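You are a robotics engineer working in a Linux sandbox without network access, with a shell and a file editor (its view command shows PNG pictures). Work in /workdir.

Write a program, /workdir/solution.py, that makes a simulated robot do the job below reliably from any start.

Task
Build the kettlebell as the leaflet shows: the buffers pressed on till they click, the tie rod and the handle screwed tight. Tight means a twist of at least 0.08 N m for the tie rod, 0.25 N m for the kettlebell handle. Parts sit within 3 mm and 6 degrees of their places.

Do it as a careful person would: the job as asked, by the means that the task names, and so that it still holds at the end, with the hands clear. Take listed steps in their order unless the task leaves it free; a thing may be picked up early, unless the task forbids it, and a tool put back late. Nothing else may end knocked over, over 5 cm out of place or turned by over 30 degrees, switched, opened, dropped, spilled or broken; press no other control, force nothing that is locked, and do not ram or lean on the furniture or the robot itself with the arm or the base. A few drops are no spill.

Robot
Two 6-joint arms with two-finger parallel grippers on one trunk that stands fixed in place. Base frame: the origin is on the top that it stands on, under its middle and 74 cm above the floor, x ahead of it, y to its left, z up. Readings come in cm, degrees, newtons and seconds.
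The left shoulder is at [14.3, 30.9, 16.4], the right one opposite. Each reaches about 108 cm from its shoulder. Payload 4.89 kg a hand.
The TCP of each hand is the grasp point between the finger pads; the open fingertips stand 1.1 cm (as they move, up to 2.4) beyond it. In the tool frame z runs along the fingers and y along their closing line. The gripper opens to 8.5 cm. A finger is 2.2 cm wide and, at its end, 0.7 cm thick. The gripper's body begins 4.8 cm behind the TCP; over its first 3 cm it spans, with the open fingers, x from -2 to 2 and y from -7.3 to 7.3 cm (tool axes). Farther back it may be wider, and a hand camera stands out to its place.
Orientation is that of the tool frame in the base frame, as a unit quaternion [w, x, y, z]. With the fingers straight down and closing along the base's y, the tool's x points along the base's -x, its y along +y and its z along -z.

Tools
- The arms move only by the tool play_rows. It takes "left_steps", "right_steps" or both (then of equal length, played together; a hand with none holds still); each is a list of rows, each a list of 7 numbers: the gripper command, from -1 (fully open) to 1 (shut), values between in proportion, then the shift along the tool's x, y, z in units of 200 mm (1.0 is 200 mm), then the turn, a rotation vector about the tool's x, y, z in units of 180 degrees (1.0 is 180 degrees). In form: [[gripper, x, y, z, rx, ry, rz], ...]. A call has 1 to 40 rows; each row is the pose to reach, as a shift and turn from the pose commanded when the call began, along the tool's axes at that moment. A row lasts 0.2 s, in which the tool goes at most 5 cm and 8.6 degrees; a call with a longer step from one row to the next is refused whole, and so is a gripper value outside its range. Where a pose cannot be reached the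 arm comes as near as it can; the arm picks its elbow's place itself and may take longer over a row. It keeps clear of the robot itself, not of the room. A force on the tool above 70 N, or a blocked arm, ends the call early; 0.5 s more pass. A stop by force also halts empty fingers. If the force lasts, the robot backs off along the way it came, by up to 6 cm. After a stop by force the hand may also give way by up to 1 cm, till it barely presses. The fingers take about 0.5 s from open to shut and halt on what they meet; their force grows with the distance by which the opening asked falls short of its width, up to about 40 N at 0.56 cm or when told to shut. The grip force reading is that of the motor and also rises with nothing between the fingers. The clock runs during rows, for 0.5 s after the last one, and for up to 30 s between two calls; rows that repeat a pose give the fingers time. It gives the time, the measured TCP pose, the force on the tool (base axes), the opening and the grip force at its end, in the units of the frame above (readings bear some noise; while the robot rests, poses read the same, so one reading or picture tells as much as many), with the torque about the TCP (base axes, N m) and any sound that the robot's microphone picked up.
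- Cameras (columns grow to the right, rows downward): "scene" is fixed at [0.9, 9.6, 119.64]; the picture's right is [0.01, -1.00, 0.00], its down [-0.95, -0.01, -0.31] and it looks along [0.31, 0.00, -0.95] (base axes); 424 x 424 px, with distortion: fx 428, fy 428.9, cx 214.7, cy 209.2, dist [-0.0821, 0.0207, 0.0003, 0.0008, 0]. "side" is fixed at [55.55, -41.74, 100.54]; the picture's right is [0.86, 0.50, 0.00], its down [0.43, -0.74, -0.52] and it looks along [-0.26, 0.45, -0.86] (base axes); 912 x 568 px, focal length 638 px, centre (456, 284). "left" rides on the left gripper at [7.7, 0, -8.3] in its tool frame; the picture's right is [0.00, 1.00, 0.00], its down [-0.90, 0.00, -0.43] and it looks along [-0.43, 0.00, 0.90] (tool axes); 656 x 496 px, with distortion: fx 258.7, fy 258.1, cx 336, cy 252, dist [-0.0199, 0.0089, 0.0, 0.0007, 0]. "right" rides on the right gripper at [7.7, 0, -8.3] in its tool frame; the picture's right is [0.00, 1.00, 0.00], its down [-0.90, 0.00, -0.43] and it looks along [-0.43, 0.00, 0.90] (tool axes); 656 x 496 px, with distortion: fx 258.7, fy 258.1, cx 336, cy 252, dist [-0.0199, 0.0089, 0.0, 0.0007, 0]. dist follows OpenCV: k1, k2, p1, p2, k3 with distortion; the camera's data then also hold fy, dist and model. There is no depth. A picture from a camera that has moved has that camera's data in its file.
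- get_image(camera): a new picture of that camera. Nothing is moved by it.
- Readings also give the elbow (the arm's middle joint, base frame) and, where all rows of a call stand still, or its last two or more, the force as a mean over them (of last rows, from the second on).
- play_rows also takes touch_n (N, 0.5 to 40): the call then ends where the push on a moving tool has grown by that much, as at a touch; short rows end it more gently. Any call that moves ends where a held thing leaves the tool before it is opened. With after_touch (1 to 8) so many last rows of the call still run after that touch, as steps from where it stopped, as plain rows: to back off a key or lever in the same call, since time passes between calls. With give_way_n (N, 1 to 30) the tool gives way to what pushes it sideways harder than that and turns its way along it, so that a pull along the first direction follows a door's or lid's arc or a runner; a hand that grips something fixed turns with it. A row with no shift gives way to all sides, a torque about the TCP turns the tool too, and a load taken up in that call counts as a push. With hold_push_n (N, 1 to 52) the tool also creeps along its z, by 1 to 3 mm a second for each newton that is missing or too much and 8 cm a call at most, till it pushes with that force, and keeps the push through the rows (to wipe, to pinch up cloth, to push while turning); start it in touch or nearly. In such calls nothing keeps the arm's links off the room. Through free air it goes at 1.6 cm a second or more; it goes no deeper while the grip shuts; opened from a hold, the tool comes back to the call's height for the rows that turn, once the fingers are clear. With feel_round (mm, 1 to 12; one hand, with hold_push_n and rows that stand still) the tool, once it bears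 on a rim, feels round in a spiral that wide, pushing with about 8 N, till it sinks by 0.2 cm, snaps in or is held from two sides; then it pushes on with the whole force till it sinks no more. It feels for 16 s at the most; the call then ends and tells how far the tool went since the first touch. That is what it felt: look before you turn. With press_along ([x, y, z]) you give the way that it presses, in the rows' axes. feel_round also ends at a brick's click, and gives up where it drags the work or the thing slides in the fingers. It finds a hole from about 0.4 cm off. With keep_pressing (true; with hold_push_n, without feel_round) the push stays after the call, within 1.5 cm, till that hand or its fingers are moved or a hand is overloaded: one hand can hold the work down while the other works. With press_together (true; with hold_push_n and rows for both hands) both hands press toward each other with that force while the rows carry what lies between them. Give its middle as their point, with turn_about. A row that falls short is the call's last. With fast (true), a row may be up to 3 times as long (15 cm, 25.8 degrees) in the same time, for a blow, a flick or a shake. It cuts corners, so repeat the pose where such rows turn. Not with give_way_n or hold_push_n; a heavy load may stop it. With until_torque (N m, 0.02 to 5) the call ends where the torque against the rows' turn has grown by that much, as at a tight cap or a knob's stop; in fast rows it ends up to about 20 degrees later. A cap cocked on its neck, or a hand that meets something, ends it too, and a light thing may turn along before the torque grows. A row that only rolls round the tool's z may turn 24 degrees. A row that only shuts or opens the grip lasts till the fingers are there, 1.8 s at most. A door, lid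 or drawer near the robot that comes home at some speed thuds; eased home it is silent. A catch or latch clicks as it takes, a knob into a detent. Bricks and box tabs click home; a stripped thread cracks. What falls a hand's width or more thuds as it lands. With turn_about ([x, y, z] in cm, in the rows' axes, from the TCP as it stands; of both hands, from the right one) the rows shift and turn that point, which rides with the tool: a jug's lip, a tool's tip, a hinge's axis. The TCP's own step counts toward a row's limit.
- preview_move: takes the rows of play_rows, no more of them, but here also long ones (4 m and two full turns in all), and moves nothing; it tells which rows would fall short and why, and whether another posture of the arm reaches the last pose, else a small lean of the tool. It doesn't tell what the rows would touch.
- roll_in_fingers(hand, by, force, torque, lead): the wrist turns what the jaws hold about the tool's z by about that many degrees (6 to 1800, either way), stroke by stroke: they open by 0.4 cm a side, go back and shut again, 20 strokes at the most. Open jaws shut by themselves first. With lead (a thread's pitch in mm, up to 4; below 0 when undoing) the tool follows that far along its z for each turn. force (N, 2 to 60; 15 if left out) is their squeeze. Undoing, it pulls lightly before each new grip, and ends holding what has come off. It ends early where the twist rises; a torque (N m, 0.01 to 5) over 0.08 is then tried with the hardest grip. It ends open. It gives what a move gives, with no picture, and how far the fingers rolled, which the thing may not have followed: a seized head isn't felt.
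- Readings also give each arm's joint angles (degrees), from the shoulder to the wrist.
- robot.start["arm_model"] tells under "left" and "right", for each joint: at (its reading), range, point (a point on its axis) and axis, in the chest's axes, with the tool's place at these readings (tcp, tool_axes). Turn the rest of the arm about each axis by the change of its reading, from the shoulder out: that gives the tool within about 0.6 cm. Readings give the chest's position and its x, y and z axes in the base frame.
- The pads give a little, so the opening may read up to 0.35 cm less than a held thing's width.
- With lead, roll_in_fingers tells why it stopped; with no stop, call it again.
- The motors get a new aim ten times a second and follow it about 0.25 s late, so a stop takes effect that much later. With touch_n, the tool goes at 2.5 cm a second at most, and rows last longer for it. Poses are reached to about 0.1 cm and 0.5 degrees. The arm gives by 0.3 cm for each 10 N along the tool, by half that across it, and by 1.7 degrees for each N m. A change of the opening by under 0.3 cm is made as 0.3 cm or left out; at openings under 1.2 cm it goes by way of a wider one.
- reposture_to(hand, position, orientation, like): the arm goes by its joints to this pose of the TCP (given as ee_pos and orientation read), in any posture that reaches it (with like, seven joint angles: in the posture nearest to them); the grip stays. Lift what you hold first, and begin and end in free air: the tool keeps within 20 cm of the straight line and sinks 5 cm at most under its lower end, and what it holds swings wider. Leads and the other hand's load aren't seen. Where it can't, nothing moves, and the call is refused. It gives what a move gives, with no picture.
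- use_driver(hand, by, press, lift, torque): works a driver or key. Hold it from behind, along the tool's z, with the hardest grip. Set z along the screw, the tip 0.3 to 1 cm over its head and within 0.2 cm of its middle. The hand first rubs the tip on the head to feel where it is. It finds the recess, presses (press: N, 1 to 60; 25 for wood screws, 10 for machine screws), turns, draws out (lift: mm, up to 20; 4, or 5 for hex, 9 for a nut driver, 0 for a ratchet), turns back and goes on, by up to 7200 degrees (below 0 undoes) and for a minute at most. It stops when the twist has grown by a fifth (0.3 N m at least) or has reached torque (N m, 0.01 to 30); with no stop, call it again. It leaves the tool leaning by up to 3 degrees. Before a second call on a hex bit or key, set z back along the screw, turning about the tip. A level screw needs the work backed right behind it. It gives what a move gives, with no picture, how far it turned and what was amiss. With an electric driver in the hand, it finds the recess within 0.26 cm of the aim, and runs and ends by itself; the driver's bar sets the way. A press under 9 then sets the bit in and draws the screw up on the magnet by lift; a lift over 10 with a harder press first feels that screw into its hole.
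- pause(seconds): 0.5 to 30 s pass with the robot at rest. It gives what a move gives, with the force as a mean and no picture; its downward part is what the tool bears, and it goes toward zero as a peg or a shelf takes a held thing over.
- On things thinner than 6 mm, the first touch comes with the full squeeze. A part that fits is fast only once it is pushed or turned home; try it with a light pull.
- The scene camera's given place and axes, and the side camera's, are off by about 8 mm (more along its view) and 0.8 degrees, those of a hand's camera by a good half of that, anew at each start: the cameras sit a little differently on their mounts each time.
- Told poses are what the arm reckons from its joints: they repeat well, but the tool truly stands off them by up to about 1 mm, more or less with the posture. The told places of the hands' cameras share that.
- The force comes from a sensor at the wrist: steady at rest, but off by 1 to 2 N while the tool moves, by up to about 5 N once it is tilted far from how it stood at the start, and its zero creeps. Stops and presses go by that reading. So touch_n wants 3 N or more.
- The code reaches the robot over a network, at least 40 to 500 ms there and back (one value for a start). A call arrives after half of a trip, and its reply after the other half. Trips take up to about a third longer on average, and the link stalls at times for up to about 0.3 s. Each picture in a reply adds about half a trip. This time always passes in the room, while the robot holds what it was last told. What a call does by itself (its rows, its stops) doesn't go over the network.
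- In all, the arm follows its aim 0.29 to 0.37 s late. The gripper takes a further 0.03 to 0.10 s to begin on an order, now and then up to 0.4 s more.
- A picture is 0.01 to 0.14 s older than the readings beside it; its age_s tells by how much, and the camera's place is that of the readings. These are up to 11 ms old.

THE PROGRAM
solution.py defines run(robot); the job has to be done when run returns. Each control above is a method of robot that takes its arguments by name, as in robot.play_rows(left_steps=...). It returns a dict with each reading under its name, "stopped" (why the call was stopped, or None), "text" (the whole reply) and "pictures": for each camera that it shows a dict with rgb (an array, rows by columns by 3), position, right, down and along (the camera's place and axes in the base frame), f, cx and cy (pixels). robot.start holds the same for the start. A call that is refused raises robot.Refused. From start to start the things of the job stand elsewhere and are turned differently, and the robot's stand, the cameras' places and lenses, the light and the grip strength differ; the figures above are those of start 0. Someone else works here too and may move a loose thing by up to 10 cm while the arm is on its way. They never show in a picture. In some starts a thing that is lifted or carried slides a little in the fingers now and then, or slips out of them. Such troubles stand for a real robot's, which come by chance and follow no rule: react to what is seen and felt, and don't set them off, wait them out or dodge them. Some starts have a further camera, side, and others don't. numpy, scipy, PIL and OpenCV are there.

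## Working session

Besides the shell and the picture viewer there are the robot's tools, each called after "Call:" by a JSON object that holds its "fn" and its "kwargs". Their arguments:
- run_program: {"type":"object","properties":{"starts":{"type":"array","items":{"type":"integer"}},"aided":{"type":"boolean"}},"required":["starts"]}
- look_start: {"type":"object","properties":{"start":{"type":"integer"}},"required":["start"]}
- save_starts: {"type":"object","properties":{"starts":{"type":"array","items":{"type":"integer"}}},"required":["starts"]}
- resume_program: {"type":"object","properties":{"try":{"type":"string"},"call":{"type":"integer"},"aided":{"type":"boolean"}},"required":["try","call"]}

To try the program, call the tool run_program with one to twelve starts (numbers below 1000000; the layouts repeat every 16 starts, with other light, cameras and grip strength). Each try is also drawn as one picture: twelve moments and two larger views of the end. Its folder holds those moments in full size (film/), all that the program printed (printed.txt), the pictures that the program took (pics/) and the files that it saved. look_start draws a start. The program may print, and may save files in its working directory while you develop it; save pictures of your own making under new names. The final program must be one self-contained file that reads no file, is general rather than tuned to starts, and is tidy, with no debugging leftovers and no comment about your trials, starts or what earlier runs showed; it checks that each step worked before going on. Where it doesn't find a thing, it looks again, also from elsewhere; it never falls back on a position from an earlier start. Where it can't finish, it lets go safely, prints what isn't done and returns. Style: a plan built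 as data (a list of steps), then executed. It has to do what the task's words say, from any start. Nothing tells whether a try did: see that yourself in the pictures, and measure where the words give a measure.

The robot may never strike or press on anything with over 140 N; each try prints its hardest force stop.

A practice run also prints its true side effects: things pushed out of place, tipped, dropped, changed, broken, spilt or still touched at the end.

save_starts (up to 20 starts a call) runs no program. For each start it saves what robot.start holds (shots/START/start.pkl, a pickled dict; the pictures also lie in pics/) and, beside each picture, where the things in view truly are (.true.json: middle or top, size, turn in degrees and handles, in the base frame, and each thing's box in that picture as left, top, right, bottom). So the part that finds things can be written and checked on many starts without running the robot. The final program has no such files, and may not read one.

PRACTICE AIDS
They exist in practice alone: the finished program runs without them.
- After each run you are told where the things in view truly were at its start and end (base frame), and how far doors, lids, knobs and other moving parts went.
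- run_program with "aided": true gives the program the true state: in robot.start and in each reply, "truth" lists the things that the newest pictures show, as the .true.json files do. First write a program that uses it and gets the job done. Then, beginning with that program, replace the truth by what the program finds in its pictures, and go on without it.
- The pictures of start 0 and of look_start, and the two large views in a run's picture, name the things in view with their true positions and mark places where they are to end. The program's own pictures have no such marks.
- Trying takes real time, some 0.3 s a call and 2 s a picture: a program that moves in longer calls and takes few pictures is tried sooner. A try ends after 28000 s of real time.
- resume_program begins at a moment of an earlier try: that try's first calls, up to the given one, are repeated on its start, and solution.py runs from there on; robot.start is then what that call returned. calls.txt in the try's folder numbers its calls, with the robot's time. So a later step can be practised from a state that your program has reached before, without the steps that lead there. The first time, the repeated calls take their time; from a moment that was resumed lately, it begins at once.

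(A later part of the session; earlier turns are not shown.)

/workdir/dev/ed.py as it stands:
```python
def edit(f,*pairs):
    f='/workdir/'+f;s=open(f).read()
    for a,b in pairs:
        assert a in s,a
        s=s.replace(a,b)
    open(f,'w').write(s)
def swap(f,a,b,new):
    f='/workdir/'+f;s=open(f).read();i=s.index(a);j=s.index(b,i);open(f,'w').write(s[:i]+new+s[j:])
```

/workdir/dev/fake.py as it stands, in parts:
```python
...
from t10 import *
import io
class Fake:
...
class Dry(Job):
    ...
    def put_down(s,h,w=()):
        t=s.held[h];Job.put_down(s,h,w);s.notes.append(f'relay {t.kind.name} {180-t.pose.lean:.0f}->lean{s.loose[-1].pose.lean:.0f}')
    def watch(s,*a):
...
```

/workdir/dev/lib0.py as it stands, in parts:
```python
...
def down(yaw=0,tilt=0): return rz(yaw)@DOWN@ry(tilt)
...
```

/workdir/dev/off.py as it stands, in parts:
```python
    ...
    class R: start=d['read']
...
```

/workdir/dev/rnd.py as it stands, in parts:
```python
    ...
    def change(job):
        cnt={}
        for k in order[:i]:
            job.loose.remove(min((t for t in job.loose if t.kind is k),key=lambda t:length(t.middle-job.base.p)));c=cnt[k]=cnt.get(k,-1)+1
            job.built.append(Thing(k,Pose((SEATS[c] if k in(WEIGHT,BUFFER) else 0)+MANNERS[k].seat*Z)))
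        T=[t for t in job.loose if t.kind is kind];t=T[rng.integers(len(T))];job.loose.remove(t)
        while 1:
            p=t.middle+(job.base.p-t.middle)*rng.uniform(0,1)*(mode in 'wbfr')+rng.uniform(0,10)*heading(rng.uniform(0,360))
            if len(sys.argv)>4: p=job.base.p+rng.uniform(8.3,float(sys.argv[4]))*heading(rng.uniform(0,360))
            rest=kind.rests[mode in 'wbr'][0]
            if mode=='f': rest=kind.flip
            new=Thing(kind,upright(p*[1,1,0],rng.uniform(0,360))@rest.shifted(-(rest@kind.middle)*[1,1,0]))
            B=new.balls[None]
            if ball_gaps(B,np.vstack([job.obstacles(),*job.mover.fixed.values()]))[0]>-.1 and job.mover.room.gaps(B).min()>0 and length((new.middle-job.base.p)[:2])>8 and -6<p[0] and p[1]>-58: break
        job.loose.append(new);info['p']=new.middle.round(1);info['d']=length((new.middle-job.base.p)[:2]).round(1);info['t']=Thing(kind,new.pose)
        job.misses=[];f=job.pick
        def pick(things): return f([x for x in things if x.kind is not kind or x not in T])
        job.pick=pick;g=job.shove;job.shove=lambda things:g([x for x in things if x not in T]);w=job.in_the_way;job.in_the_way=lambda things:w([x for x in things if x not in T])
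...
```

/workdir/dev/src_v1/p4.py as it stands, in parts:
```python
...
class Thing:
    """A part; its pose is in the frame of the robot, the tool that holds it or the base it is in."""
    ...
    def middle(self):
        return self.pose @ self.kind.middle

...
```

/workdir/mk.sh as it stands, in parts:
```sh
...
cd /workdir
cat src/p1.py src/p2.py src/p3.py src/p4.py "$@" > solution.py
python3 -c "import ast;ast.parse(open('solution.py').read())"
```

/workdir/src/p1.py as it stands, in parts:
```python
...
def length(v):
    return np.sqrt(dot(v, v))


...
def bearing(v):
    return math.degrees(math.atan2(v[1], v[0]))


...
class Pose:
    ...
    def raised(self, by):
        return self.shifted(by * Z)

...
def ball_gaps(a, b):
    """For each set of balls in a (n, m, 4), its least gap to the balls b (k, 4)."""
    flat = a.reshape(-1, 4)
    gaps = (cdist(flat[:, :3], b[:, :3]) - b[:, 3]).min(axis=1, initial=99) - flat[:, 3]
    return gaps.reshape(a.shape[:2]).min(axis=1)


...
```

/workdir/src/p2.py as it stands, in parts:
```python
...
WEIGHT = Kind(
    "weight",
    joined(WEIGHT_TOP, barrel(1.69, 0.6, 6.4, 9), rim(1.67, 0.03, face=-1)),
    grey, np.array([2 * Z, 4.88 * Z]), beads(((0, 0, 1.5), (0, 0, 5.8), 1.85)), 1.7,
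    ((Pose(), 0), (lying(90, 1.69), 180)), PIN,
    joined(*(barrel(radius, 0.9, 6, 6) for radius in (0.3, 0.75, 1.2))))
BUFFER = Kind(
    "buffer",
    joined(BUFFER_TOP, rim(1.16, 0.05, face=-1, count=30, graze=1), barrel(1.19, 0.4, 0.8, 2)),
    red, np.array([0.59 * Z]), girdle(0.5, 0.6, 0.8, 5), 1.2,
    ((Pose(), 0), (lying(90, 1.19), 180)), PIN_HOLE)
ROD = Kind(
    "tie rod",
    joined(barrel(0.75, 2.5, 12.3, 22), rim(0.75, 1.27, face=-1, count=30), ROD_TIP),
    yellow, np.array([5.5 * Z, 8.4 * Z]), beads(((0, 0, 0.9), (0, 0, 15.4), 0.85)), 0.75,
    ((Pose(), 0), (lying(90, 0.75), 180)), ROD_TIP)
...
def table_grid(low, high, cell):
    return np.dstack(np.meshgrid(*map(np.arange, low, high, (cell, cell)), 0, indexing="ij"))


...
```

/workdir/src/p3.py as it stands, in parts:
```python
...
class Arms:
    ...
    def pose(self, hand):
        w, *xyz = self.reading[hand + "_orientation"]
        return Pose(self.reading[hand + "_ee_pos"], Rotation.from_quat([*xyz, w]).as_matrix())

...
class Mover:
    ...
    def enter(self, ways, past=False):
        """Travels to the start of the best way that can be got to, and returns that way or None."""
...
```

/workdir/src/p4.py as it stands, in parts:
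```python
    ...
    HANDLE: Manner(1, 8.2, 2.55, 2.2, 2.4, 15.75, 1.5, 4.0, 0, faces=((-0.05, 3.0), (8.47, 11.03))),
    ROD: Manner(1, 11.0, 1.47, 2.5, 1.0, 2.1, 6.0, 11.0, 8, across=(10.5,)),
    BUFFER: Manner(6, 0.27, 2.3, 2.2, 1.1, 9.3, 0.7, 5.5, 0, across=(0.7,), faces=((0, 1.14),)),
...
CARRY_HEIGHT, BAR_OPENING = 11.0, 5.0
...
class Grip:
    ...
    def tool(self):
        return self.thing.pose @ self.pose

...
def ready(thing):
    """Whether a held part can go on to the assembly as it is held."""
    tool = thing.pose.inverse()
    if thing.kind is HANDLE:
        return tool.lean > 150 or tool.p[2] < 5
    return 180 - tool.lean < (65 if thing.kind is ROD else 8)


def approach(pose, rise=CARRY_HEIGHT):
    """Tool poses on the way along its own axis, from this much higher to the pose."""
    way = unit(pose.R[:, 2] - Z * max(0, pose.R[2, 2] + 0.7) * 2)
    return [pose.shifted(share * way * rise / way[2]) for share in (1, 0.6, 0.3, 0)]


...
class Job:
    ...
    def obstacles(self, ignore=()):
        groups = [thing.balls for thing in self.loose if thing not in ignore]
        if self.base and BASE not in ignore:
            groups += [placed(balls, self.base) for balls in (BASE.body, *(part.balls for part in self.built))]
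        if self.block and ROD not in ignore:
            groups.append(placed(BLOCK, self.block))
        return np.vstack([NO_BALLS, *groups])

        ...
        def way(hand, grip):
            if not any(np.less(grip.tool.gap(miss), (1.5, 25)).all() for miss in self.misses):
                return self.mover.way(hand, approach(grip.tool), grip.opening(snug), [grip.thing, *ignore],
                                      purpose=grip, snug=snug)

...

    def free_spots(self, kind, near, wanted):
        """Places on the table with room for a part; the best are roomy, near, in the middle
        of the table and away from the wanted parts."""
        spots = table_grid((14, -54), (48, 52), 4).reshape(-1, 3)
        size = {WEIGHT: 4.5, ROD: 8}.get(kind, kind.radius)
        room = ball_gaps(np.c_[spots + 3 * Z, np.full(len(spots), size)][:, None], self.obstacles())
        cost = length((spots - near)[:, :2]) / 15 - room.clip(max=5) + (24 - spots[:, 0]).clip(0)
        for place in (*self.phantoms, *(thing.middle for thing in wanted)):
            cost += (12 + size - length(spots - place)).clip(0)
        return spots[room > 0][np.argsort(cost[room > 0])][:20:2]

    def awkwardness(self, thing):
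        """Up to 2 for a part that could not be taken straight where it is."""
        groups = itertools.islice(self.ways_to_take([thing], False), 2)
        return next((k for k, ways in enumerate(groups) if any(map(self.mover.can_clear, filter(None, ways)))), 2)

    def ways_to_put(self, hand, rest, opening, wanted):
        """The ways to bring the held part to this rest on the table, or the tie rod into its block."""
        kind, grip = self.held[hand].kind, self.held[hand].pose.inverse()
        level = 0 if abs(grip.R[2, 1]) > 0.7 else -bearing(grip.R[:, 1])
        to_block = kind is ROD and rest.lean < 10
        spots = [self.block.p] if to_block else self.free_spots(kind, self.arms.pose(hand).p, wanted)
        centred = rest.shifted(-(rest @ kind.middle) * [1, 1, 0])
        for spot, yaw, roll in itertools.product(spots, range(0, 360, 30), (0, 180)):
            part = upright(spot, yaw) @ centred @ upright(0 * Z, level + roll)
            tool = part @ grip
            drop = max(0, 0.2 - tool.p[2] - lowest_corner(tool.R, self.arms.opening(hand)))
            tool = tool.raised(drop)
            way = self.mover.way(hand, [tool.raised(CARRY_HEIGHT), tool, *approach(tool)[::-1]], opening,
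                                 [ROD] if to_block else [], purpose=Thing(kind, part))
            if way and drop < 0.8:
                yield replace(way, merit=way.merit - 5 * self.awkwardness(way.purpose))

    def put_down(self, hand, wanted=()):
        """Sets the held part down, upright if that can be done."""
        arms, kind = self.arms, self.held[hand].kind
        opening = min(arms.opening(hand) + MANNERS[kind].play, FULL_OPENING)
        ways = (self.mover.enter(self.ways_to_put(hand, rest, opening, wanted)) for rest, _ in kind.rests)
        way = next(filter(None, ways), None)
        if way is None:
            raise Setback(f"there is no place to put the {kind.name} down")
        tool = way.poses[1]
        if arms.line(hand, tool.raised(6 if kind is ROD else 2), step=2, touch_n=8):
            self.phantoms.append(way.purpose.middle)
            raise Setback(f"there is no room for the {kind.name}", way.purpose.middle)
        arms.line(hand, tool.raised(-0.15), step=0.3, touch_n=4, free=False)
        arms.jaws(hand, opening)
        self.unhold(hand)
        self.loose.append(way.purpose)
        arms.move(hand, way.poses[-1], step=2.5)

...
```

```bash
cd /workdir/dev && cat > _e.py <<'E'
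from ed import *
edit('src/p4.py',
('across=(10.5,))','across=(10.5, 7.5, 4.5))'),
('''    return 180 - tool.lean < (65 if thing.kind is ROD else 8)
''','''    if thing.kind is ROD:
        return tool.lean > 115 and tool.p[2] > 10
    return tool.lean > 172
'''),
('''            way = self.mover.way(hand, [tool.raised(CARRY_HEIGHT), tool, *approach(tool)[::-1]], opening,
                                 [ROD] if to_block else [], purpose=Thing(kind, part))
            if way and drop < 0.8:
''','''            way = self.mover.way(hand, [tool.raised(CARRY_HEIGHT), tool, *approach(tool)[::-1]], opening,
                                 purpose=Thing(kind, part))
            if way and drop < (1.3 if kind is BUFFER else 0.8):
'''),
('''        """Sets the held part down, upright if that can be done."""''','''        """Sets the held part down, upright if that can be done; the tie rod is rather laid down."""'''),
('''        ways = (self.mover.enter(self.ways_to_put(hand, rest, opening, wanted)) for rest, _ in kind.rests)
''','''        ways = (self.mover.enter(self.ways_to_put(hand, rest, opening, wanted))
                for rest, _ in kind.rests[::-1 if kind is ROD else 1])
'''))
E
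python3 _e.py; (for m in b f; do echo "== $m"; timeout 280 python3 rnd.py $m 0 32; done > f1.txt 2>&1 & for m in r; do echo "== $m"; timeout 560 python3 rnd.py $m 0 40; done > f2.txt 2>&1; wait; cat f1.txt | awk '/==/{print prev; print; next} {prev=$1} /FAIL|shove|reach|Error|cannot/{print}' | cut -c1-240; tail -3 f1.txt; cut -c1-200 f2.txt)
```

```text
== b
12 [ 33.7 -15.6   1.2] 12.4 ax 1 12 FAIL press buffer 4 on its weight: Stuck('the buffer is out of reach')  calls 5 rows 48 noway 0 [] 11s
16 [33.2  2.4  1.2] 8.6 ax 13 0 FAIL press buffer 4 on its weight: Stuck('the buffer is out of reach')  calls 5 rows 47 noway 0 [] 12s
22 [ 33.5 -14.6   1.2] 8.5 ax 10 6 FAIL press buffer 5 on its weight: Stuck('the buffer is out of reach')  calls 6 rows 79 noway 0 [] 13s
28 [48.4 -8.7  1.2] 8.1 ax 49 12 FAIL press buffer 4 on its weight: Stuck('the buffer is out of reach')  calls 3 rows 36 noway 0 [] 16s
31
== f
10 [ 31.1 -45.1   0.6] 41.9 ax 30 10 FAIL press buffer 5 on its weight: Stuck('the buffer cannot be taken from above')  calls 179 rows 1012 noway 0 ['relay buffer 135->lean90', 'relay buffer 120->lean90', 'relay buffer 60->lean90', 'relay b
12 [ 33.7 -15.6   0.6] 12.4 ax 1 12 FAIL press buffer 4 on its weight: Stuck('the buffer is out of reach')  calls 5 rows 48 noway 0 [] 15s
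14 [ 43.  -17.    0.6] 14.9 ax 30 14 FAIL press buffer 1 on its weight: Stuck('there is no place to put the buffer down')  calls 6 rows 29 noway 0 [] 1s
16 [33.2  2.4  0.6] 8.6 ax 13 0 FAIL press buffer 4 on its weight: Stuck('the buffer is out of reach')  calls 5 rows 47 noway 0 [] 14s
22 [ 33.5 -14.6   0.6] 8.5 ax 10 6 FAIL press buffer 5 on its weight: Stuck('the buffer cannot be taken from above')  calls 171 rows 716 noway 0 ['relay shell 0->lean0', 'relay shell 0->lean0', 'relay shell 0->lean0', 'relay shell 0->lean0'
26 [ 27.4 -35.9   0.6] 32.7 ax 65 10 FAIL press buffer 6 on its weight: Stuck('there is no place to put the buffer down')  calls 8 rows 56 noway 0 [] 1s
28 [48.4 -8.7  0.6] 8.1 ax 49 12 FAIL press buffer 4 on its weight: Stuck('the buffer is out of reach')  calls 3 rows 36 noway 0 [] 19s
29 [18.4 -1.   0.6] 13.5 ax 64 13 ok calls 50 rows 283 noway 0 ['relay buffer 135->lean90', 'relay buffer 45->lean0'] 2s
30 [23.9 -0.3  0.6] 13.7 ax 24 14 ok calls 49 rows 267 noway 3 ['relay buffer 135->lean90', 'relay buffer 45->lean0'] 3s
31 [ 7.9 10.   0.6] 27.5 ax 28 15 ok calls 49 rows 264 noway 0 ['relay buffer 135->lean90', 'relay buffer 45->lean0'] 3s
== r
0 [22.   1.6  0.8] 10.7 ax 57 0 ok calls 26 rows 164 noway 0 ['relay tie rod 90->lean90'] 2s
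1 [32.7 -2.9  0.8] 8.7 ax 48 1 ok calls 35 rows 229 noway 0 ['shove 3.5 3s', 'relay tie rod 105->lean90'] 5s
2 [ 23.5 -10.4   0.8] 11.6 ax 59 2 ok calls 26 rows 160 noway 0 ['relay tie rod 75->lean90'] 2s
3 [ 31.  -14.5   0.8] 9.8 ax 73 3 FAIL stand the tie rod in the carrier: Stuck('the tie rod cannot be taken from above')  calls 179 rows 1172 noway 0 ['shove 3.5 3s', 'shove 3.5 3s', 'shove 3.5 3s', '
4 [37.4  0.   0.8] 8.6 ax 80 4 ok calls 37 rows 269 noway 0 ['shove 6.5 5s', 'relay tie rod 135->lean90'] 6s
5 [ 24.9 -21.1   0.8] 21.1 ax 68 5 ok calls 24 rows 133 noway 0 ['relay tie rod 75->lean90'] 2s
6 [ 18.6 -11.2   0.8] 11.5 ax 84 6 ok calls 24 rows 183 noway 0 ['shove 6.5 10s'] 10s
7 [ 20.5 -16.9   0.8] 13.4 ax 2 7 ok calls 25 rows 160 noway 0 ['relay tie rod 75->lean90'] 2s
8 [31.2 -7.2  0.8] 8.4 ax 69 8 ok calls 46 rows 312 noway 0 ['shove 3.5 4s', 'shove 6.5 4s', 'relay tie rod 105->lean90'] 10s
9 [ 38.9 -11.3   0.8] 11.8 ax 54 9 ok calls 26 rows 168 noway 0 ['snug tie rod', 'relay tie rod 90->lean90'] 2s
10 [ 26.6 -12.    0.8] 8.9 ax 44 10 FAIL stand the tie rod in the carrier: Stuck('the tie rod is out of reach')  calls 3 rows 36 noway 0 [] 7s
11 [27.  -4.6  0.8] 17.4 ax 35 11 ok calls 12 rows 82 noway 0 [] 0s
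12 [ 45.9 -14.3   0.8] 10.0 ax 73 12 ok calls 23 rows 114 noway 0 ['relay shell 0->lean0', 'snug tie rod'] 6s
13 [34.2 -6.6  0.8] 10.7 ax 77 13 ok calls 12 rows 70 noway 0 ['snug tie rod'] 0s
14 [ 35.3 -14.2   0.8] 11.1 ax 88 14 ok calls 20 rows 138 noway 0 ['shove 6.5 4s'] 5s
15 [34.7 -6.5  0.8] 17.3 ax 54 15 ok calls 26 rows 173 noway 0 ['relay tie rod 105->lean90'] 2s
16 [26.7 -3.9  0.8] 13.9 ax 10 0 FAIL stand the tie rod in the carrier: Stuck('the tie rod is out of reach')  calls 4 rows 45 noway 0 [] 13s
17 [30.8  7.8  0.8] 8.1 ax 11 1 ok calls 23 rows 137 noway 0 ['relay tie rod 105->lean90'] 2s
18 [ 42.2 -10.8   0.8] 8.5 ax 54 2 FAIL stand the tie rod in the carrier: Stuck('the tie rod is out of reach')  calls 36 rows 278 noway 0 ['shove 3.5 8s', 'shove 3.5 8s', 'shove 3.5 9s'] 46s
19 [ 23.  -17.    0.8] 17.3 ax 74 3 ok calls 13 rows 80 noway 0 [] 0s
20 [31.1  6.   0.8] 9.1 ax 3 4 ok calls 26 rows 167 noway 0 ['relay tie rod 105->lean90'] 2s
21 [24.5 -2.   0.8] 10.3 ax 47 5 ok calls 23 rows 142 noway 0 ['relay tie rod 105->lean90'] 2s
22 [ 33.2 -21.2   0.8] 14.5 ax 74 6 ok calls 36 rows 220 noway 0 ['relay shell 0->lean0', 'relay tie rod 60->lean90'] 7s
23 [ 31.2 -16.7   0.8] 11.7 ax 39 7 FAIL stand the tie rod in the carrier: Stuck('the tie rod is out of reach')  calls 3 rows 36 noway 0 [] 5s
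24 [36.  -9.2  0.8] 10.2 ax 23 8 ok calls 26 rows 172 noway 0 ['relay tie rod 105->lean90'] 2s
25 [33.6 -9.9  0.8] 9.3 ax 44 9 ok calls 35 rows 236 noway 0 ['shove 3.5 2s', 'relay tie rod 90->lean90'] 5s
26 [ 24.4 -10.2   0.8] 8.1 ax 88 10 ok calls 58 rows 450 noway 0 ['shove 3.5 3s', 'shove 3.5 4s', 'shove 6.5 4s', 'relay tie rod 75->lean90'] 14s
27 [23.9  6.2  0.8] 11.6 ax 50 11 ok calls 23 rows 137 noway 0 ['relay tie rod 90->lean90'] 2s
28 [ 32.7 -13.2   0.8] 11.3 ax 84 12 ok calls 48 rows 291 noway 2 ['shove 6.5 3s', 'snug tie rod', 'relay tie rod 90->lean90', 'relay tie rod 75->lean90'] 9s
29 [25.2 -3.   0.8] 8.8 ax 71 13 ok calls 35 rows 247 noway 0 ['shove 6.5 6s', 'shove 6.5 4s'] 10s
30 [ 35.7 -12.6   0.8] 9.5 ax 43 14 ok calls 24 rows 150 noway 0 ['snug tie rod', 'relay tie rod 105->lean90'] 3s
31 [38.1  0.9  0.8] 10.2 ax 49 15 ok calls 27 rows 191 noway 0 ['relay tie rod 105->lean90'] 1s
32 [38.5  5.1  0.8] 10.8 ax 79 0 ok calls 21 rows 149 noway 0 ['shove 6.5 8s'] 9s
33 [34.2 -3.7  0.8] 8.6 ax 47 1 FAIL stand the tie rod in the carrier: Stuck('the tie rod is out of reach')  calls 14 rows 115 noway 0 ['shove 3.5 3s'] 11s
34 [26.  -9.8  0.8] 9.1 ax 54 2 ok calls 13 rows 77 noway 0 [] 0s
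35 [ 36.8 -16.4   0.8] 9.7 ax 19 3 FAIL stand the tie rod in the carrier: Stuck('the tie rod is out of reach')  calls 3 rows 36 noway 0 [] 3s
36 [34.1 14.9  0.8] 8.9 ax 76 4 ok calls 11 rows 66 noway 0 ['snug tie rod'] 0s
37 [25.6 -9.6  0.8] 11.6 ax 58 5 ok calls 45 rows 334 noway 0 ['shove 6.5 7s', 'shove 6.5 7s', 'relay tie rod 105->lean90'] 17s
38 [21.1 -6.4  0.8] 8.3 ax 84 6 ok calls 38 rows 255 noway 0 ['shove 6.5 7s', 'relay tie rod 135->lean90'] 9s
39 [ 18.7 -16.3   0.8] 14.0 ax 19 7 ok calls 14 rows 103 noway 0 [] 0s
```

```bash
cd /workdir/dev && cat > _e.py <<'E'
from ed import *
edit('src/p4.py',
('''        ways = (self.mover.enter(self.ways_to_put(hand, rest, opening, wanted))
                for rest, _ in kind.rests[::-1 if kind is ROD else 1])
''','''        rests = [rest for rest, _ in kind.rests][::-1 if kind is ROD else 1]
        rests += [kind.flip] if self.held[hand].pose.lean < 45 else []
        ways = (self.mover.enter(self.ways_to_put(hand, rest, opening, wanted)) for rest in rests)
'''))
edit('dev/fake.py',("->lean{s.loose[-1].pose.lean:.0f}')","->lean{s.loose[-1].pose.lean:.0f}'+(f' {h} {s.loose[-1].middle.round(0)} {bearing(s.loose[-1].pose.R[:,2]):.0f}' if os.environ.get('V') else ''))"),('import io','import io,os'))
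edit('dev/rnd.py',("if len(sys.argv)>4:","if len(sys.argv)>4 and sys.argv[4]!='-':"))
E
python3 _e.py; V=1 python3 rnd.py f -1 0 - 10 14 26 22 | cut -c1-900
```

```text
10 [ 31.1 -45.1   0.6] 41.9 ax 30 10 FAIL press buffer 5 on its weight: Stuck('the buffer cannot be taken from above')  calls 179 rows 1012 noway 0 ['relay buffer 135->lean90 right [ 26. -54.   1.] -120', 'relay buffer 120->lean90 left [ 26. -50.   1.] -90', 'relay buffer 60->lean90 right [ 22. -50.   1.] 30', 'relay buffer 45->lean90 left [ 22. -50.   1.] 30', 'relay buffer 45->lean90 left [ 22. -50.   1.] 30', 'relay buffer 45->lean90 left [ 22. -50.   1.] 30', 'relay buffer 45->lean90 left [ 22. -50.   1.] 30', 'relay buffer 45->lean90 left [ 22. -50.   1.] 30', 'relay buffer 45->lean90 left [ 22. -50.   1.] 30', 'relay buffer 45->lean90 left [ 22. -50.   1.] 30', 'relay buffer 45->lean90 left [ 22. -50.   1.] 30', 'relay buffer 45->lean90 left [ 22. -50.   1.] 30', 'relay buffer 45->lean90 left [ 22. -50.   1.] 30', 'relay buffer 45->lean90 left [ 22. -50.   1.] 30', 'relay buffer 45
14 [ 43.  -17.    0.6] 14.9 ax 30 14 ok calls 72 rows 373 noway 5 ['relay buffer 165->lean180 right [26.  6.  1.] -60', 'relay buffer 135->lean90 right [30. 26.  1.] 150', 'relay buffer 60->lean90 right [34. 22.  1.] 180', 'relay buffer 45->lean0 right [26. 18.  1.] 0'] 11s
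26 [ 27.4 -35.9   0.6] 32.7 ax 65 10 FAIL press buffer 6 on its weight: Stuck('the buffer cannot be taken from above')  calls 181 rows 1043 noway 0 ['relay buffer 165->lean180 left [ 22. -38.   1.] 60', 'relay buffer 135->lean90 right [ 26. -54.   1.] 150', 'relay buffer 105->lean90 right [ 26. -54.   1.] 90', 'relay buffer 60->lean90 left [ 22. -46.   1.] 30', 'relay buffer 45->lean90 left [ 26. -50.   1.] 60', 'relay buffer 45->lean90 left [ 26. -50.   1.] 60', 'relay buffer 45->lean90 left [ 26. -50.   1.] 60', 'relay buffer 45->lean90 left [ 26. -50.   1.] 60', 'relay buffer 45->lean90 left [ 26. -50.   1.] 60', 'relay buffer 45->lean90 left [ 26. -50.   1.] 60', 'relay buffer 45->lean90 left [ 26. -50.   1.] 60', 'relay buffer 45->lean90 left [ 26. -50.   1.] 60', 'relay buffer 45->lean90 left [ 26. -50.   1.] 60', 'relay buffer 45->lean90 left [ 26. -50.   1.] 60', 'relay buffer 45
22 [ 33.5 -14.6   0.6] 8.5 ax 10 6 FAIL press buffer 5 on its weight: Stuck('the buffer cannot be taken from above')  calls 171 rows 716 noway 0 ['relay shell 0->lean0 right [ 42. -34.   5.] 0', 'relay shell 0->lean0 right [ 42. -34.   5.] 0', 'relay shell 0->lean0 right [ 42. -34.   5.] 0', 'relay shell 0->lean0 right [ 42. -34.   5.] 0', 'relay shell 0->lean0 right [ 42. -34.   5.] 0', 'relay shell 0->lean0 right [ 42. -34.   5.] 0', 'relay shell 0->lean0 right [ 42. -34.   5.] 0', 'relay shell 0->lean0 right [ 42. -34.   5.] 0', 'relay shell 0->lean0 right [ 42. -34.   5.] 0', 'relay shell 0->lean0 right [ 42. -34.   5.] 0', 'relay shell 0->lean0 right [ 42. -34.   5.] 0', 'relay shell 0->lean0 right [ 42. -34.   5.] 0', 'relay shell 0->lean0 right [ 42. -34.   5.] 0', 'relay shell 0->lean0 right [ 42. -34.   5.] 0', 'relay shell 0->lean0 right [ 42. -34.   5.] 0'] 102s
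```

```bash
cd /workdir/dev && cat > _e.py <<'E'
from ed import *
swap('src/p4.py','    def free_spots(self','    def awkwardness','''    def free_spots(self, kind, near, wanted):
        """Some places on the table with room for a part, each with a cost. The best are roomy, near and
        in the middle of the table; a part that was in the way of wanted ones goes well away."""
        spots = table_grid((14, -54), (48, 52), 4).reshape(-1, 3)
        size = {WEIGHT: 4.5, ROD: 8}.get(kind, kind.radius)
        room = ball_gaps(np.c_[spots + 3 * Z, np.full(len(spots), size)][:, None], self.obstacles())
        cost = length((spots - near)[:, :2]) / 15 - room.clip(max=5)
        cost += (24 - spots[:, 0]).clip(0) + (np.abs(spots[:, 1]) - 35).clip(0) / 3
        for place in (*self.phantoms, *(thing.middle for thing in wanted), *[near] * bool(wanted)):
            cost += (12 + size - length((spots - place)[:, :2])).clip(0)
        chosen = []
        for k in np.argsort(cost):
            if room[k] > 0 and all(length(spots[k] - spot) > 7 for spot, _ in chosen):
                chosen.append((spots[k], cost[k]))
        return chosen[:10]

''')
edit('src/p4.py',('spots = [self.block.p] if to_block','spots = [(self.block.p, 0)] if to_block'),
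('for spot, yaw, roll in itertools.product(spots,','for (spot, cost), yaw, roll in itertools.product(spots,'),
('''                                 purpose=Thing(kind, part))
            if way and drop''','''                                 cost=cost / 2, purpose=Thing(kind, part))
            if way and drop'''))
E
python3 _e.py; (V=1 python3 rnd.py f -1 0 - 10 14 26 22 | cut -c1-600 > f3.txt; timeout 400 python3 rnd.py f 32 80 >f1.txt 2>&1 & timeout 400 python3 fake.py > f2.txt 2>&1; wait; cat f3.txt; grep -c . f1.txt; grep "FAIL\|shove" f1.txt | cut -c1-250; cut -c1-200 f2.txt)
```

```text
10 [ 31.1 -45.1   0.6] 41.9 ax 30 10 ok calls 63 rows 375 noway 1 ['relay buffer 135->lean90 right [26. 14.  1.] -150', 'relay buffer 60->lean90 right [34. 18.  1.] -150', 'relay buffer 45->lean0 left [26. 14.  1.] 0'] 5s
14 [ 43.  -17.    0.6] 14.9 ax 30 14 ok calls 61 rows 322 noway 2 ['relay buffer 165->lean180 right [26.  6.  1.] -60', 'relay buffer 135->lean90 right [26. 10.  1.] 60', 'relay buffer 45->lean0 right [30. 22.  1.] 0'] 9s
26 [ 27.4 -35.9   0.6] 32.7 ax 65 10 ok calls 77 rows 482 noway 0 ['relay buffer 165->lean180 left [ 22. -30.   1.] -30', 'relay buffer 135->lean90 right [26. 14.  1.] -150', 'relay buffer 60->lean90 right [34. 18.  1.] -150', 'relay buffer 45->lean0 left [26. 14.  1.] 0'] 11s
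22 [ 33.5 -14.6   0.6] 8.5 ax 10 6 ok calls 71 rows 380 noway 0 ['relay shell 0->lean0 right [38. 14.  5.] 0', 'snug buffer', 'relay buffer 135->lean90 right [ 42. -34.   1.] 90', 'relay buffer 60->lean90 right [ 34. -34.   1.] 60', 'relay buffer 45->lean0 right [ 38. -22.   1.] 0'] 11s
48
39 [ 21.9 -22.1   0.6] 17.4 ax 85 7 ok calls 75 rows 468 noway 9 ['shove 6.5 11s', 'relay buffer 150->lean180', 'relay buffer 135->lean90', 'relay buffer 45->lean0'] 38s
40 [40.8 -3.6  0.6] 8.2 ax 10 8 FAIL press buffer 4 on its weight: Stuck('the buffer is out of reach')  calls 5 rows 49 noway 0 [] 22s
41 [30.  -8.6  0.6] 9.0 ax 27 9 FAIL press buffer 4 on its weight: Stuck('the buffer is out of reach')  calls 4 rows 44 noway 0 [] 15s
53 [ 34.6 -12.9   0.6] 10.4 ax 39 5 FAIL press buffer 5 on its weight: Stuck('the buffer is out of reach')  calls 5 rows 46 noway 0 [] 14s
66 [ 25.  -12.5   0.6] 11.2 ax 50 2 FAIL press buffer 6 on its weight: Stuck('the buffer is out of reach')  calls 14 rows 138 noway 0 ['shove 3.5 8s'] 23s
68 [31.4  3.   0.6] 10.0 ax 50 4 FAIL press buffer 3 on its weight: Stuck('the buffer is out of reach')  calls 17 rows 163 noway 0 ['shove 3.5 7s'] 26s
73 [ 30.2 -17.3   0.6] 17.1 ax 88 9 FAIL press buffer 5 on its weight: Stuck('the buffer is out of reach')  calls 6 rows 82 noway 0 [] 19s
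0 ok calls 349 rows 1694 noway 17 ['relay weight 15->lean0', 'relay weight 30->lean0', 'relay buffer 15->lean0', 'relay buffer 15->lean0'] 27s
1 ok calls 316 rows 1570 noway 5 ['relay buffer 15->lean0'] 10s
2 ok calls 364 rows 1822 noway 2 ['relay weight 15->lean0', 'relay weight 15->lean0', 'relay buffer 30->lean0', 'relay shell 0->lean0', 'snug buffer', 'relay buffer 30->lean0'] 30s
3 ok calls 314 rows 1453 noway 0 ['relay weight 15->lean0'] 10s
4 ok calls 321 rows 1607 noway 2 ['relay buffer 30->lean0'] 9s
5 ok calls 327 rows 1564 noway 1 ['relay weight 15->lean0', 'relay buffer 30->lean0'] 16s
6 ok calls 371 rows 1861 noway 3 ['relay weight 30->lean0', 'relay weight 30->lean0', 'relay buffer 15->lean0', 'relay buffer 15->lean0', 'relay buffer 15->lean0'] 30s
7 ok calls 331 rows 1580 noway 35 ['relay weight 15->lean0', 'relay weight 30->lean0'] 18s
8 ok calls 313 rows 1450 noway 0 ['relay buffer 45->lean0'] 7s
9 ok calls 317 rows 1499 noway 3 ['relay buffer 15->lean0'] 9s
10 ok calls 329 rows 1577 noway 1 ['relay buffer 15->lean0', 'relay buffer 15->lean0'] 13s
11 ok calls 316 rows 1554 noway 6 ['relay weight 30->lean0'] 11s
12 ok calls 328 rows 1540 noway 1 ['relay weight 15->lean0', 'relay weight 15->lean0'] 15s
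13 ok calls 329 rows 1579 noway 3 ['relay weight 15->lean0', 'relay buffer 15->lean0', 'one watch'] 20s
14 ok calls 328 rows 1609 noway 2 ['relay weight 15->lean0', 'relay handle 90->lean96', 'one watch'] 14s
15 ok calls 332 rows 1559 noway 5 ['relay weight 15->lean0', 'relay buffer 15->lean0', 'relay buffer 30->lean0'] 17s
```

```bash
cd /workdir; ls; cat mk.sh; wc -l src/*.py; ls dev
```

```text
dev
mk.sh
pics
runs
shots
solution.py
src
start0
#!/bin/bash
cd /workdir
cat src/p1.py src/p2.py src/p3.py src/p4.py "$@" > solution.py
python3 -c "import ast;ast.parse(open('solution.py').read())"
  264 src/p1.py
  503 src/p2.py
  291 src/p3.py
  888 src/p4.py
 1946 total
_e.py
_res.py
a.png
b.png
b1.py
c.png
c1.py
dig.py
e1.py
e10.py
e2.py
e3.py
e4.py
e5.py
e6.py
e7.py
e8.py
e9.py
ed.py
f1.txt
f2.txt
f3.txt
fake.py
h1.py
hands.png
hook.py
kin_check.py
lay.py
lay0.pkl
lay1.pkl
lay10.pkl
lay11.pkl
lay12.pkl
lay13.pkl
lay14.pkl
lay15.pkl
lay2.pkl
lay3.pkl
lay4.pkl
lay5.pkl
lay6.pkl
lay7.pkl
lay8.pkl
lay9.pkl
leaf0.png
lib0.py
m1.py
m10.py
m2.py
m3.py
m4.py
m5.py
m6.py
m7.py
m8.py
m9.py
m9l.npy
m9r.npy
mounts.pkl
o1.txt
o2.txt
off.py
resume.py
rnd.py
rnd2.py
s1.py
scenes.png
sides.png
src_v1
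sup.py
t1.py
t10.py
t11.py
t12.py
t13.py
t14.py
t15.py
t2.py
t3.py
t4.py
t5.py
t6.py
t7.py
t8.py
t9.py
u1.py
u10.py
u11.py
u12.py
u2.py
u3.py
u4.py
u5.py
u6.py
u7.py
u8.py
u9.py
v1.py
v2.py
v3.py
v4.py
v5.py
v6.py
v7.py
v8.py
v9.py
view.py
vis0.py
w1.py
w2.py
w3.py
w4.py
w5.py
w6.py
w7.py
w8.png
w8.py
w9.py
x_cfg.py
x_drop.py
```

```bash
cd /workdir; cat src/p1.py
```

```text
"""Builds the kettlebell of the leaflet with two arms and their hand cameras.

Lengths are in cm, angles in degrees, forces in N and torques in N m; places
are in the robot's base frame. A part's own frame has its origin in the middle
of its foot and its z along its axis. The job itself is PLAN, at the end.
"""
import contextlib
import copy
import itertools
import math
import re
from dataclasses import dataclass, replace

import cv2
import numpy as np
from scipy import ndimage
from scipy.spatial.distance import cdist
from scipy.spatial.transform import Rotation

HANDS = ("left", "right")
OTHER = {"left": "right", "right": "left"}
X, Y, Z = np.eye(3)


class Setback(Exception):
    """An attempt failed in a way that allows another one; a place tells where to look again."""

    def __init__(self, reason, place=None):
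        super().__init__(reason)
        self.place = place


class NoWay(Setback):
    """A pose was not reached, for want of a free path."""


class Stuck(Exception):
    """The job cannot go on."""


# ---------------------------------------------------------------- geometry

def turn(vector):
    """The matrix of a rotation vector."""
    return Rotation.from_rotvec(np.radians(vector)).as_matrix()


def turn_vector(matrix):
    return np.degrees(Rotation.from_matrix(matrix).as_rotvec())


def about(axis, angles):
    """The matrices of turns about axis 0, 1 or 2, for any array of angles."""
    a = np.radians(angles)
    i, j = (axis + 1) % 3, (axis + 2) % 3
    m = np.zeros(np.shape(a) + (3, 3))
    m[..., axis, axis] = 1
    m[..., i, i] = m[..., j, j] = np.cos(a)
    m[..., j, i], m[..., i, j] = np.sin(a), -np.sin(a)
    return m


def dot(a, b):
    return np.einsum("...i,...i", a, b)


def length(v):
    return np.sqrt(dot(v, v))


def unit(v):
    return v / (length(v)[..., None] + 1e-9)


def heading(angle):
    """Level unit vectors at these angles from the x axis."""
    return about(2, angle)[..., 0]


def bearing(v):
    return math.degrees(math.atan2(v[1], v[0]))


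def wrap(angle, period=360):
    return (angle + period / 2) % period - period / 2


class Pose:
    """A place p and an orientation R; `@` chains poses or maps points."""

    def __init__(self, p=(0, 0, 0), R=np.eye(3)):
        self.p, self.R = np.array(p, float), R

    def __matmul__(self, other):
        if isinstance(other, Pose):
            return Pose(self @ other.p, self.R @ other.R)
        return np.asarray(other) @ self.R.T + self.p

    def inverse(self):
        return Pose(-self.p @ self.R, self.R.T)

    def shifted(self, by):
        return Pose(self.p + by, self.R)

    def raised(self, by):
        return self.shifted(by * Z)

    def toward(self, other, share):
        spin = turn_vector(self.R.T @ other.R)
        return Pose(self.p + share * (other.p - self.p), self.R @ turn(share * spin))

    def gap(self, other):
        """The distance and the angle to another pose."""
        return length(self.p - other.p), length(turn_vector(self.R.T @ other.R))

    @property
    def yaw(self):
        return bearing(self.R[:, 0])

    @property
    def lean(self):
        """The angle of its z axis from straight up."""
        return math.degrees(math.acos(np.clip(self.R[2, 2], -1, 1)))


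def upright(p, yaw=0):
    return Pose(p, about(2, yaw))


def downward(p, yaw=0, tilt=0):
    """A tool pose with the fingers down; a tilt swings them toward the camera's side."""
    return Pose(p, about(2, yaw) @ np.diag([-1., 1, -1]) @ about(1, tilt))


# ---------------------------------------------------------------- the arms

SHOULDER = np.array([6, -42, 16.4])  # of the right arm; the left one is its mirror image
UPPER_ARM, FOREARM, WRIST_SIDE, WRIST_AHEAD, WRIST_TO_TCP = 42.5, 39.2, 13.4, 10, 24.2
TOOL_AT_ZERO = np.array([[-1., 0, 0], [0, 0, 1], [0, 1, 0]])
MIRROR = {"left": np.array([1., -1, 1]), "right": np.ones(3)}
JOINT_RANGE = np.array([[-165, -90, 10, -60, 15, -170], [165, 108, 157.5, 268, 165, 170]])
FULL_OPENING = 8.5


def joints_for(hand, pose):
    """The joint angles that reach a tool pose with the elbow up, or None."""
    m = MIRROR[hand]
    R = pose.R * np.outer(m, m)
    wrist = pose.p * m - WRIST_TO_TCP * R[:, 2] - SHOULDER
    reach = math.hypot(wrist[0], wrist[1])
    if reach < WRIST_SIDE + 2:
        return None
    q1 = bearing(wrist) - math.degrees(math.asin(WRIST_SIDE / reach))
    R = about(2, -q1) @ R
    q5 = math.degrees(math.acos(np.clip(R[1, 2], -1, 1)))
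    pitch = math.atan2(-R[0, 2], -R[2, 2])
    out = math.sqrt(reach ** 2 - WRIST_SIDE ** 2) - WRIST_AHEAD * math.cos(pitch)
    up = wrist[2] + WRIST_AHEAD * math.sin(pitch)
    bend = (out ** 2 + up ** 2 - UPPER_ARM ** 2 - FOREARM ** 2) / (2 * UPPER_ARM * FOREARM)
    if abs(bend) > 1:
        return None
    q3 = math.acos(bend)
    q2 = math.atan2(out, up) - math.atan2(FOREARM * math.sin(q3), UPPER_ARM + FOREARM * bend)
    q4 = wrap(math.degrees(q2 + q3 - pitch) - 104) + 104
    roll = (about(1, math.degrees(pitch)) @ about(0, -q5)).T @ R @ TOOL_AT_ZERO.T
    q6 = math.degrees(math.atan2(roll[0, 2], roll[0, 0]))
    q = np.array([q1, math.degrees(q2), math.degrees(q3), q4, q5, q6])
    return q if np.all((q > JOINT_RANGE[0]) & (q < JOINT_RANGE[1])) else None


def link_frames(hand, q):
    """Places (n, 5, 3) and axes (n, 5, 3, 3) of the four links and the tool, for n postures."""
    q = np.atleast_2d(q)
    A = about(2, q[:, 0])
    B = A @ about(1, q[:, 1])
    C = B @ about(1, q[:, 2])
    D = C @ about(1, -q[:, 3])
    E = D @ about(0, -q[:, 4]) @ about(1, q[:, 5]) @ TOOL_AT_ZERO
    shoulder = np.tile(SHOULDER, (len(q), 1))
    elbow = shoulder + UPPER_ARM * B[..., 2]
    wrist = elbow + FOREARM * C[..., 2] + WRIST_SIDE * A[..., 1]
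    tcp = wrist + WRIST_AHEAD * D[..., 0] + WRIST_TO_TCP * E[..., 2]
    m = MIRROR[hand]
    return (np.stack([shoulder, shoulder, elbow, wrist, tcp], 1) * m,
            np.stack([A, B, C, D, E * m], 1) * m[:, None])


def tool_poses(hand, q):
    places, axes = link_frames(hand, q)
    return [Pose(p, R) for p, R in zip(places[:, 4], axes[:, 4])]


def fingertip(opening):
    """How far the fingertips stand beyond the TCP."""
    return math.sqrt(5.715 ** 2 - (opening / 2 - 0.49) ** 2) - 3.29


# ---------------------------------------------------------------- collision model

def beads(*rods):
    """Balls (x, y, z, radius) strung along each rod (one end, other end, radius)."""
    balls = []
    for a, b, r in rods:
        count = math.ceil(length(np.subtract(a, b)) / r) + 1
        balls += [[*p, r] for p in np.linspace(a, b, count)]
    return np.array(balls)


LINKS = (
    beads(((0, 0, -16), (0, 0, -13), 7.7), ((0, 0, -9), (0, 0, 2.5), 6.5)),
    beads(((0, 7, 0), (0, 16, 0), 6.5), ((0, 13.8, 6), (0, 13.8, 37), 5.2),
          ((0, 1, 42.5), (0, 16, 42.5), 6.5)),
    beads(((0, 0.7, 6), (0, 0.7, 35), 4.3), ((0, -1.5, 39.2), (0, 9, 39.2), 4.6)),
    beads(((-2, 0, 0), (6, 0, 0), 4.6)),
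)
COLUMN, _, FOREARM_END, WRIST = np.cumsum([len(link) for link in LINKS])
NO_BALLS = np.zeros((0, 4))
PALM = beads(((0, 0, -26.5), (0, 0, -9.5), 4.5),
             ((8, -1.2, -9.8), (8, 1.2, -9.8), 2.4), ((5, 0, -12), (5, 0, -12), 2.6),
             ((-5.5, -1.5, -10), (-5.5, 1.5, -10), 3))
MAST = beads(((0, 0, 0), (0, 0, 3), 5.3), ((-12, -1.2, 8.5), (5.5, -1.2, 8.5), 2.7),
             ((-12, 1.2, 8.5), (5.5, 1.2, 8.5), 2.7), ((0, 0, 11), (-15, 0, 70), 3.2),
             ((-15, 0, 72), (-6, 0, 92), 6), ((0, -5, 100), (0, 5, 100), 13))


def finger_balls(opening):
    """The balls of both fingers in the tool frame, down to the pads' lowest edges."""
    tip, y = fingertip(opening), opening / 2
    rods = [((x, y + 0.3, tip - 0.5), (x, y + 0.3, tip - 1.5), 0.55) for x in (-0.7, 0, 0.7)]
    rods += [((x, y + 0.5, tip - 2.3), (x, y + 0.7, tip - 3.2), 0.85) for x in (-0.5, 0.5)]
    rods += [((0, y + 1.2, tip - 4.9), (0, 4.5 + 0.125 * opening, -6.6), 1.9)]
    one = beads(*rods)
    return np.vstack([one, one * [1, -1, 1, 1]])


def arm_balls(hand, q, on_tool):
    """The balls (n, m, 4) of an arm's links and of what rides on its tool, for n postures."""
    places, axes = link_frames(hand, q)
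    groups = []
    for k, balls in enumerate((*LINKS, on_tool)):
        centres = places[:, None, k] + balls[:, :3] @ axes[:, k].transpose(0, 2, 1)
        groups.append(np.dstack([centres, np.broadcast_to(balls[:, 3], centres.shape[:2])]))
    return np.concatenate(groups, axis=1).astype(np.float32)


def ball_gaps(a, b):
    """For each set of balls in a (n, m, 4), its least gap to the balls b (k, 4)."""
    flat = a.reshape(-1, 4)
    gaps = (cdist(flat[:, :3], b[:, :3]) - b[:, 3]).min(axis=1, initial=99) - flat[:, 3]
    return gaps.reshape(a.shape[:2]).min(axis=1)


@dataclass
class Room:
    """The bench, given by the corner of its two walls, which may lie farther left by the doubt."""
    corner: tuple = (65, 54)
    doubt: float = 18

    def gaps(self, balls):
        """For each set of balls, its gaps to the leaflet, both walls and the bench on the right."""
        x, y, z, r = np.moveaxis(balls - [*self.corner, 0, 0], -1, 0)
        leaflet = np.max([0.86 * (-20.6 - x) + 0.51 * z, z - 26.5, -81 - y, y + 39 - self.doubt], axis=0)
        clutter = np.max([x + 56, y + 125 - self.doubt, z - 32], axis=0)
        return (np.array([leaflet, -x, -y, clutter]) - r).min(axis=-1).T
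```

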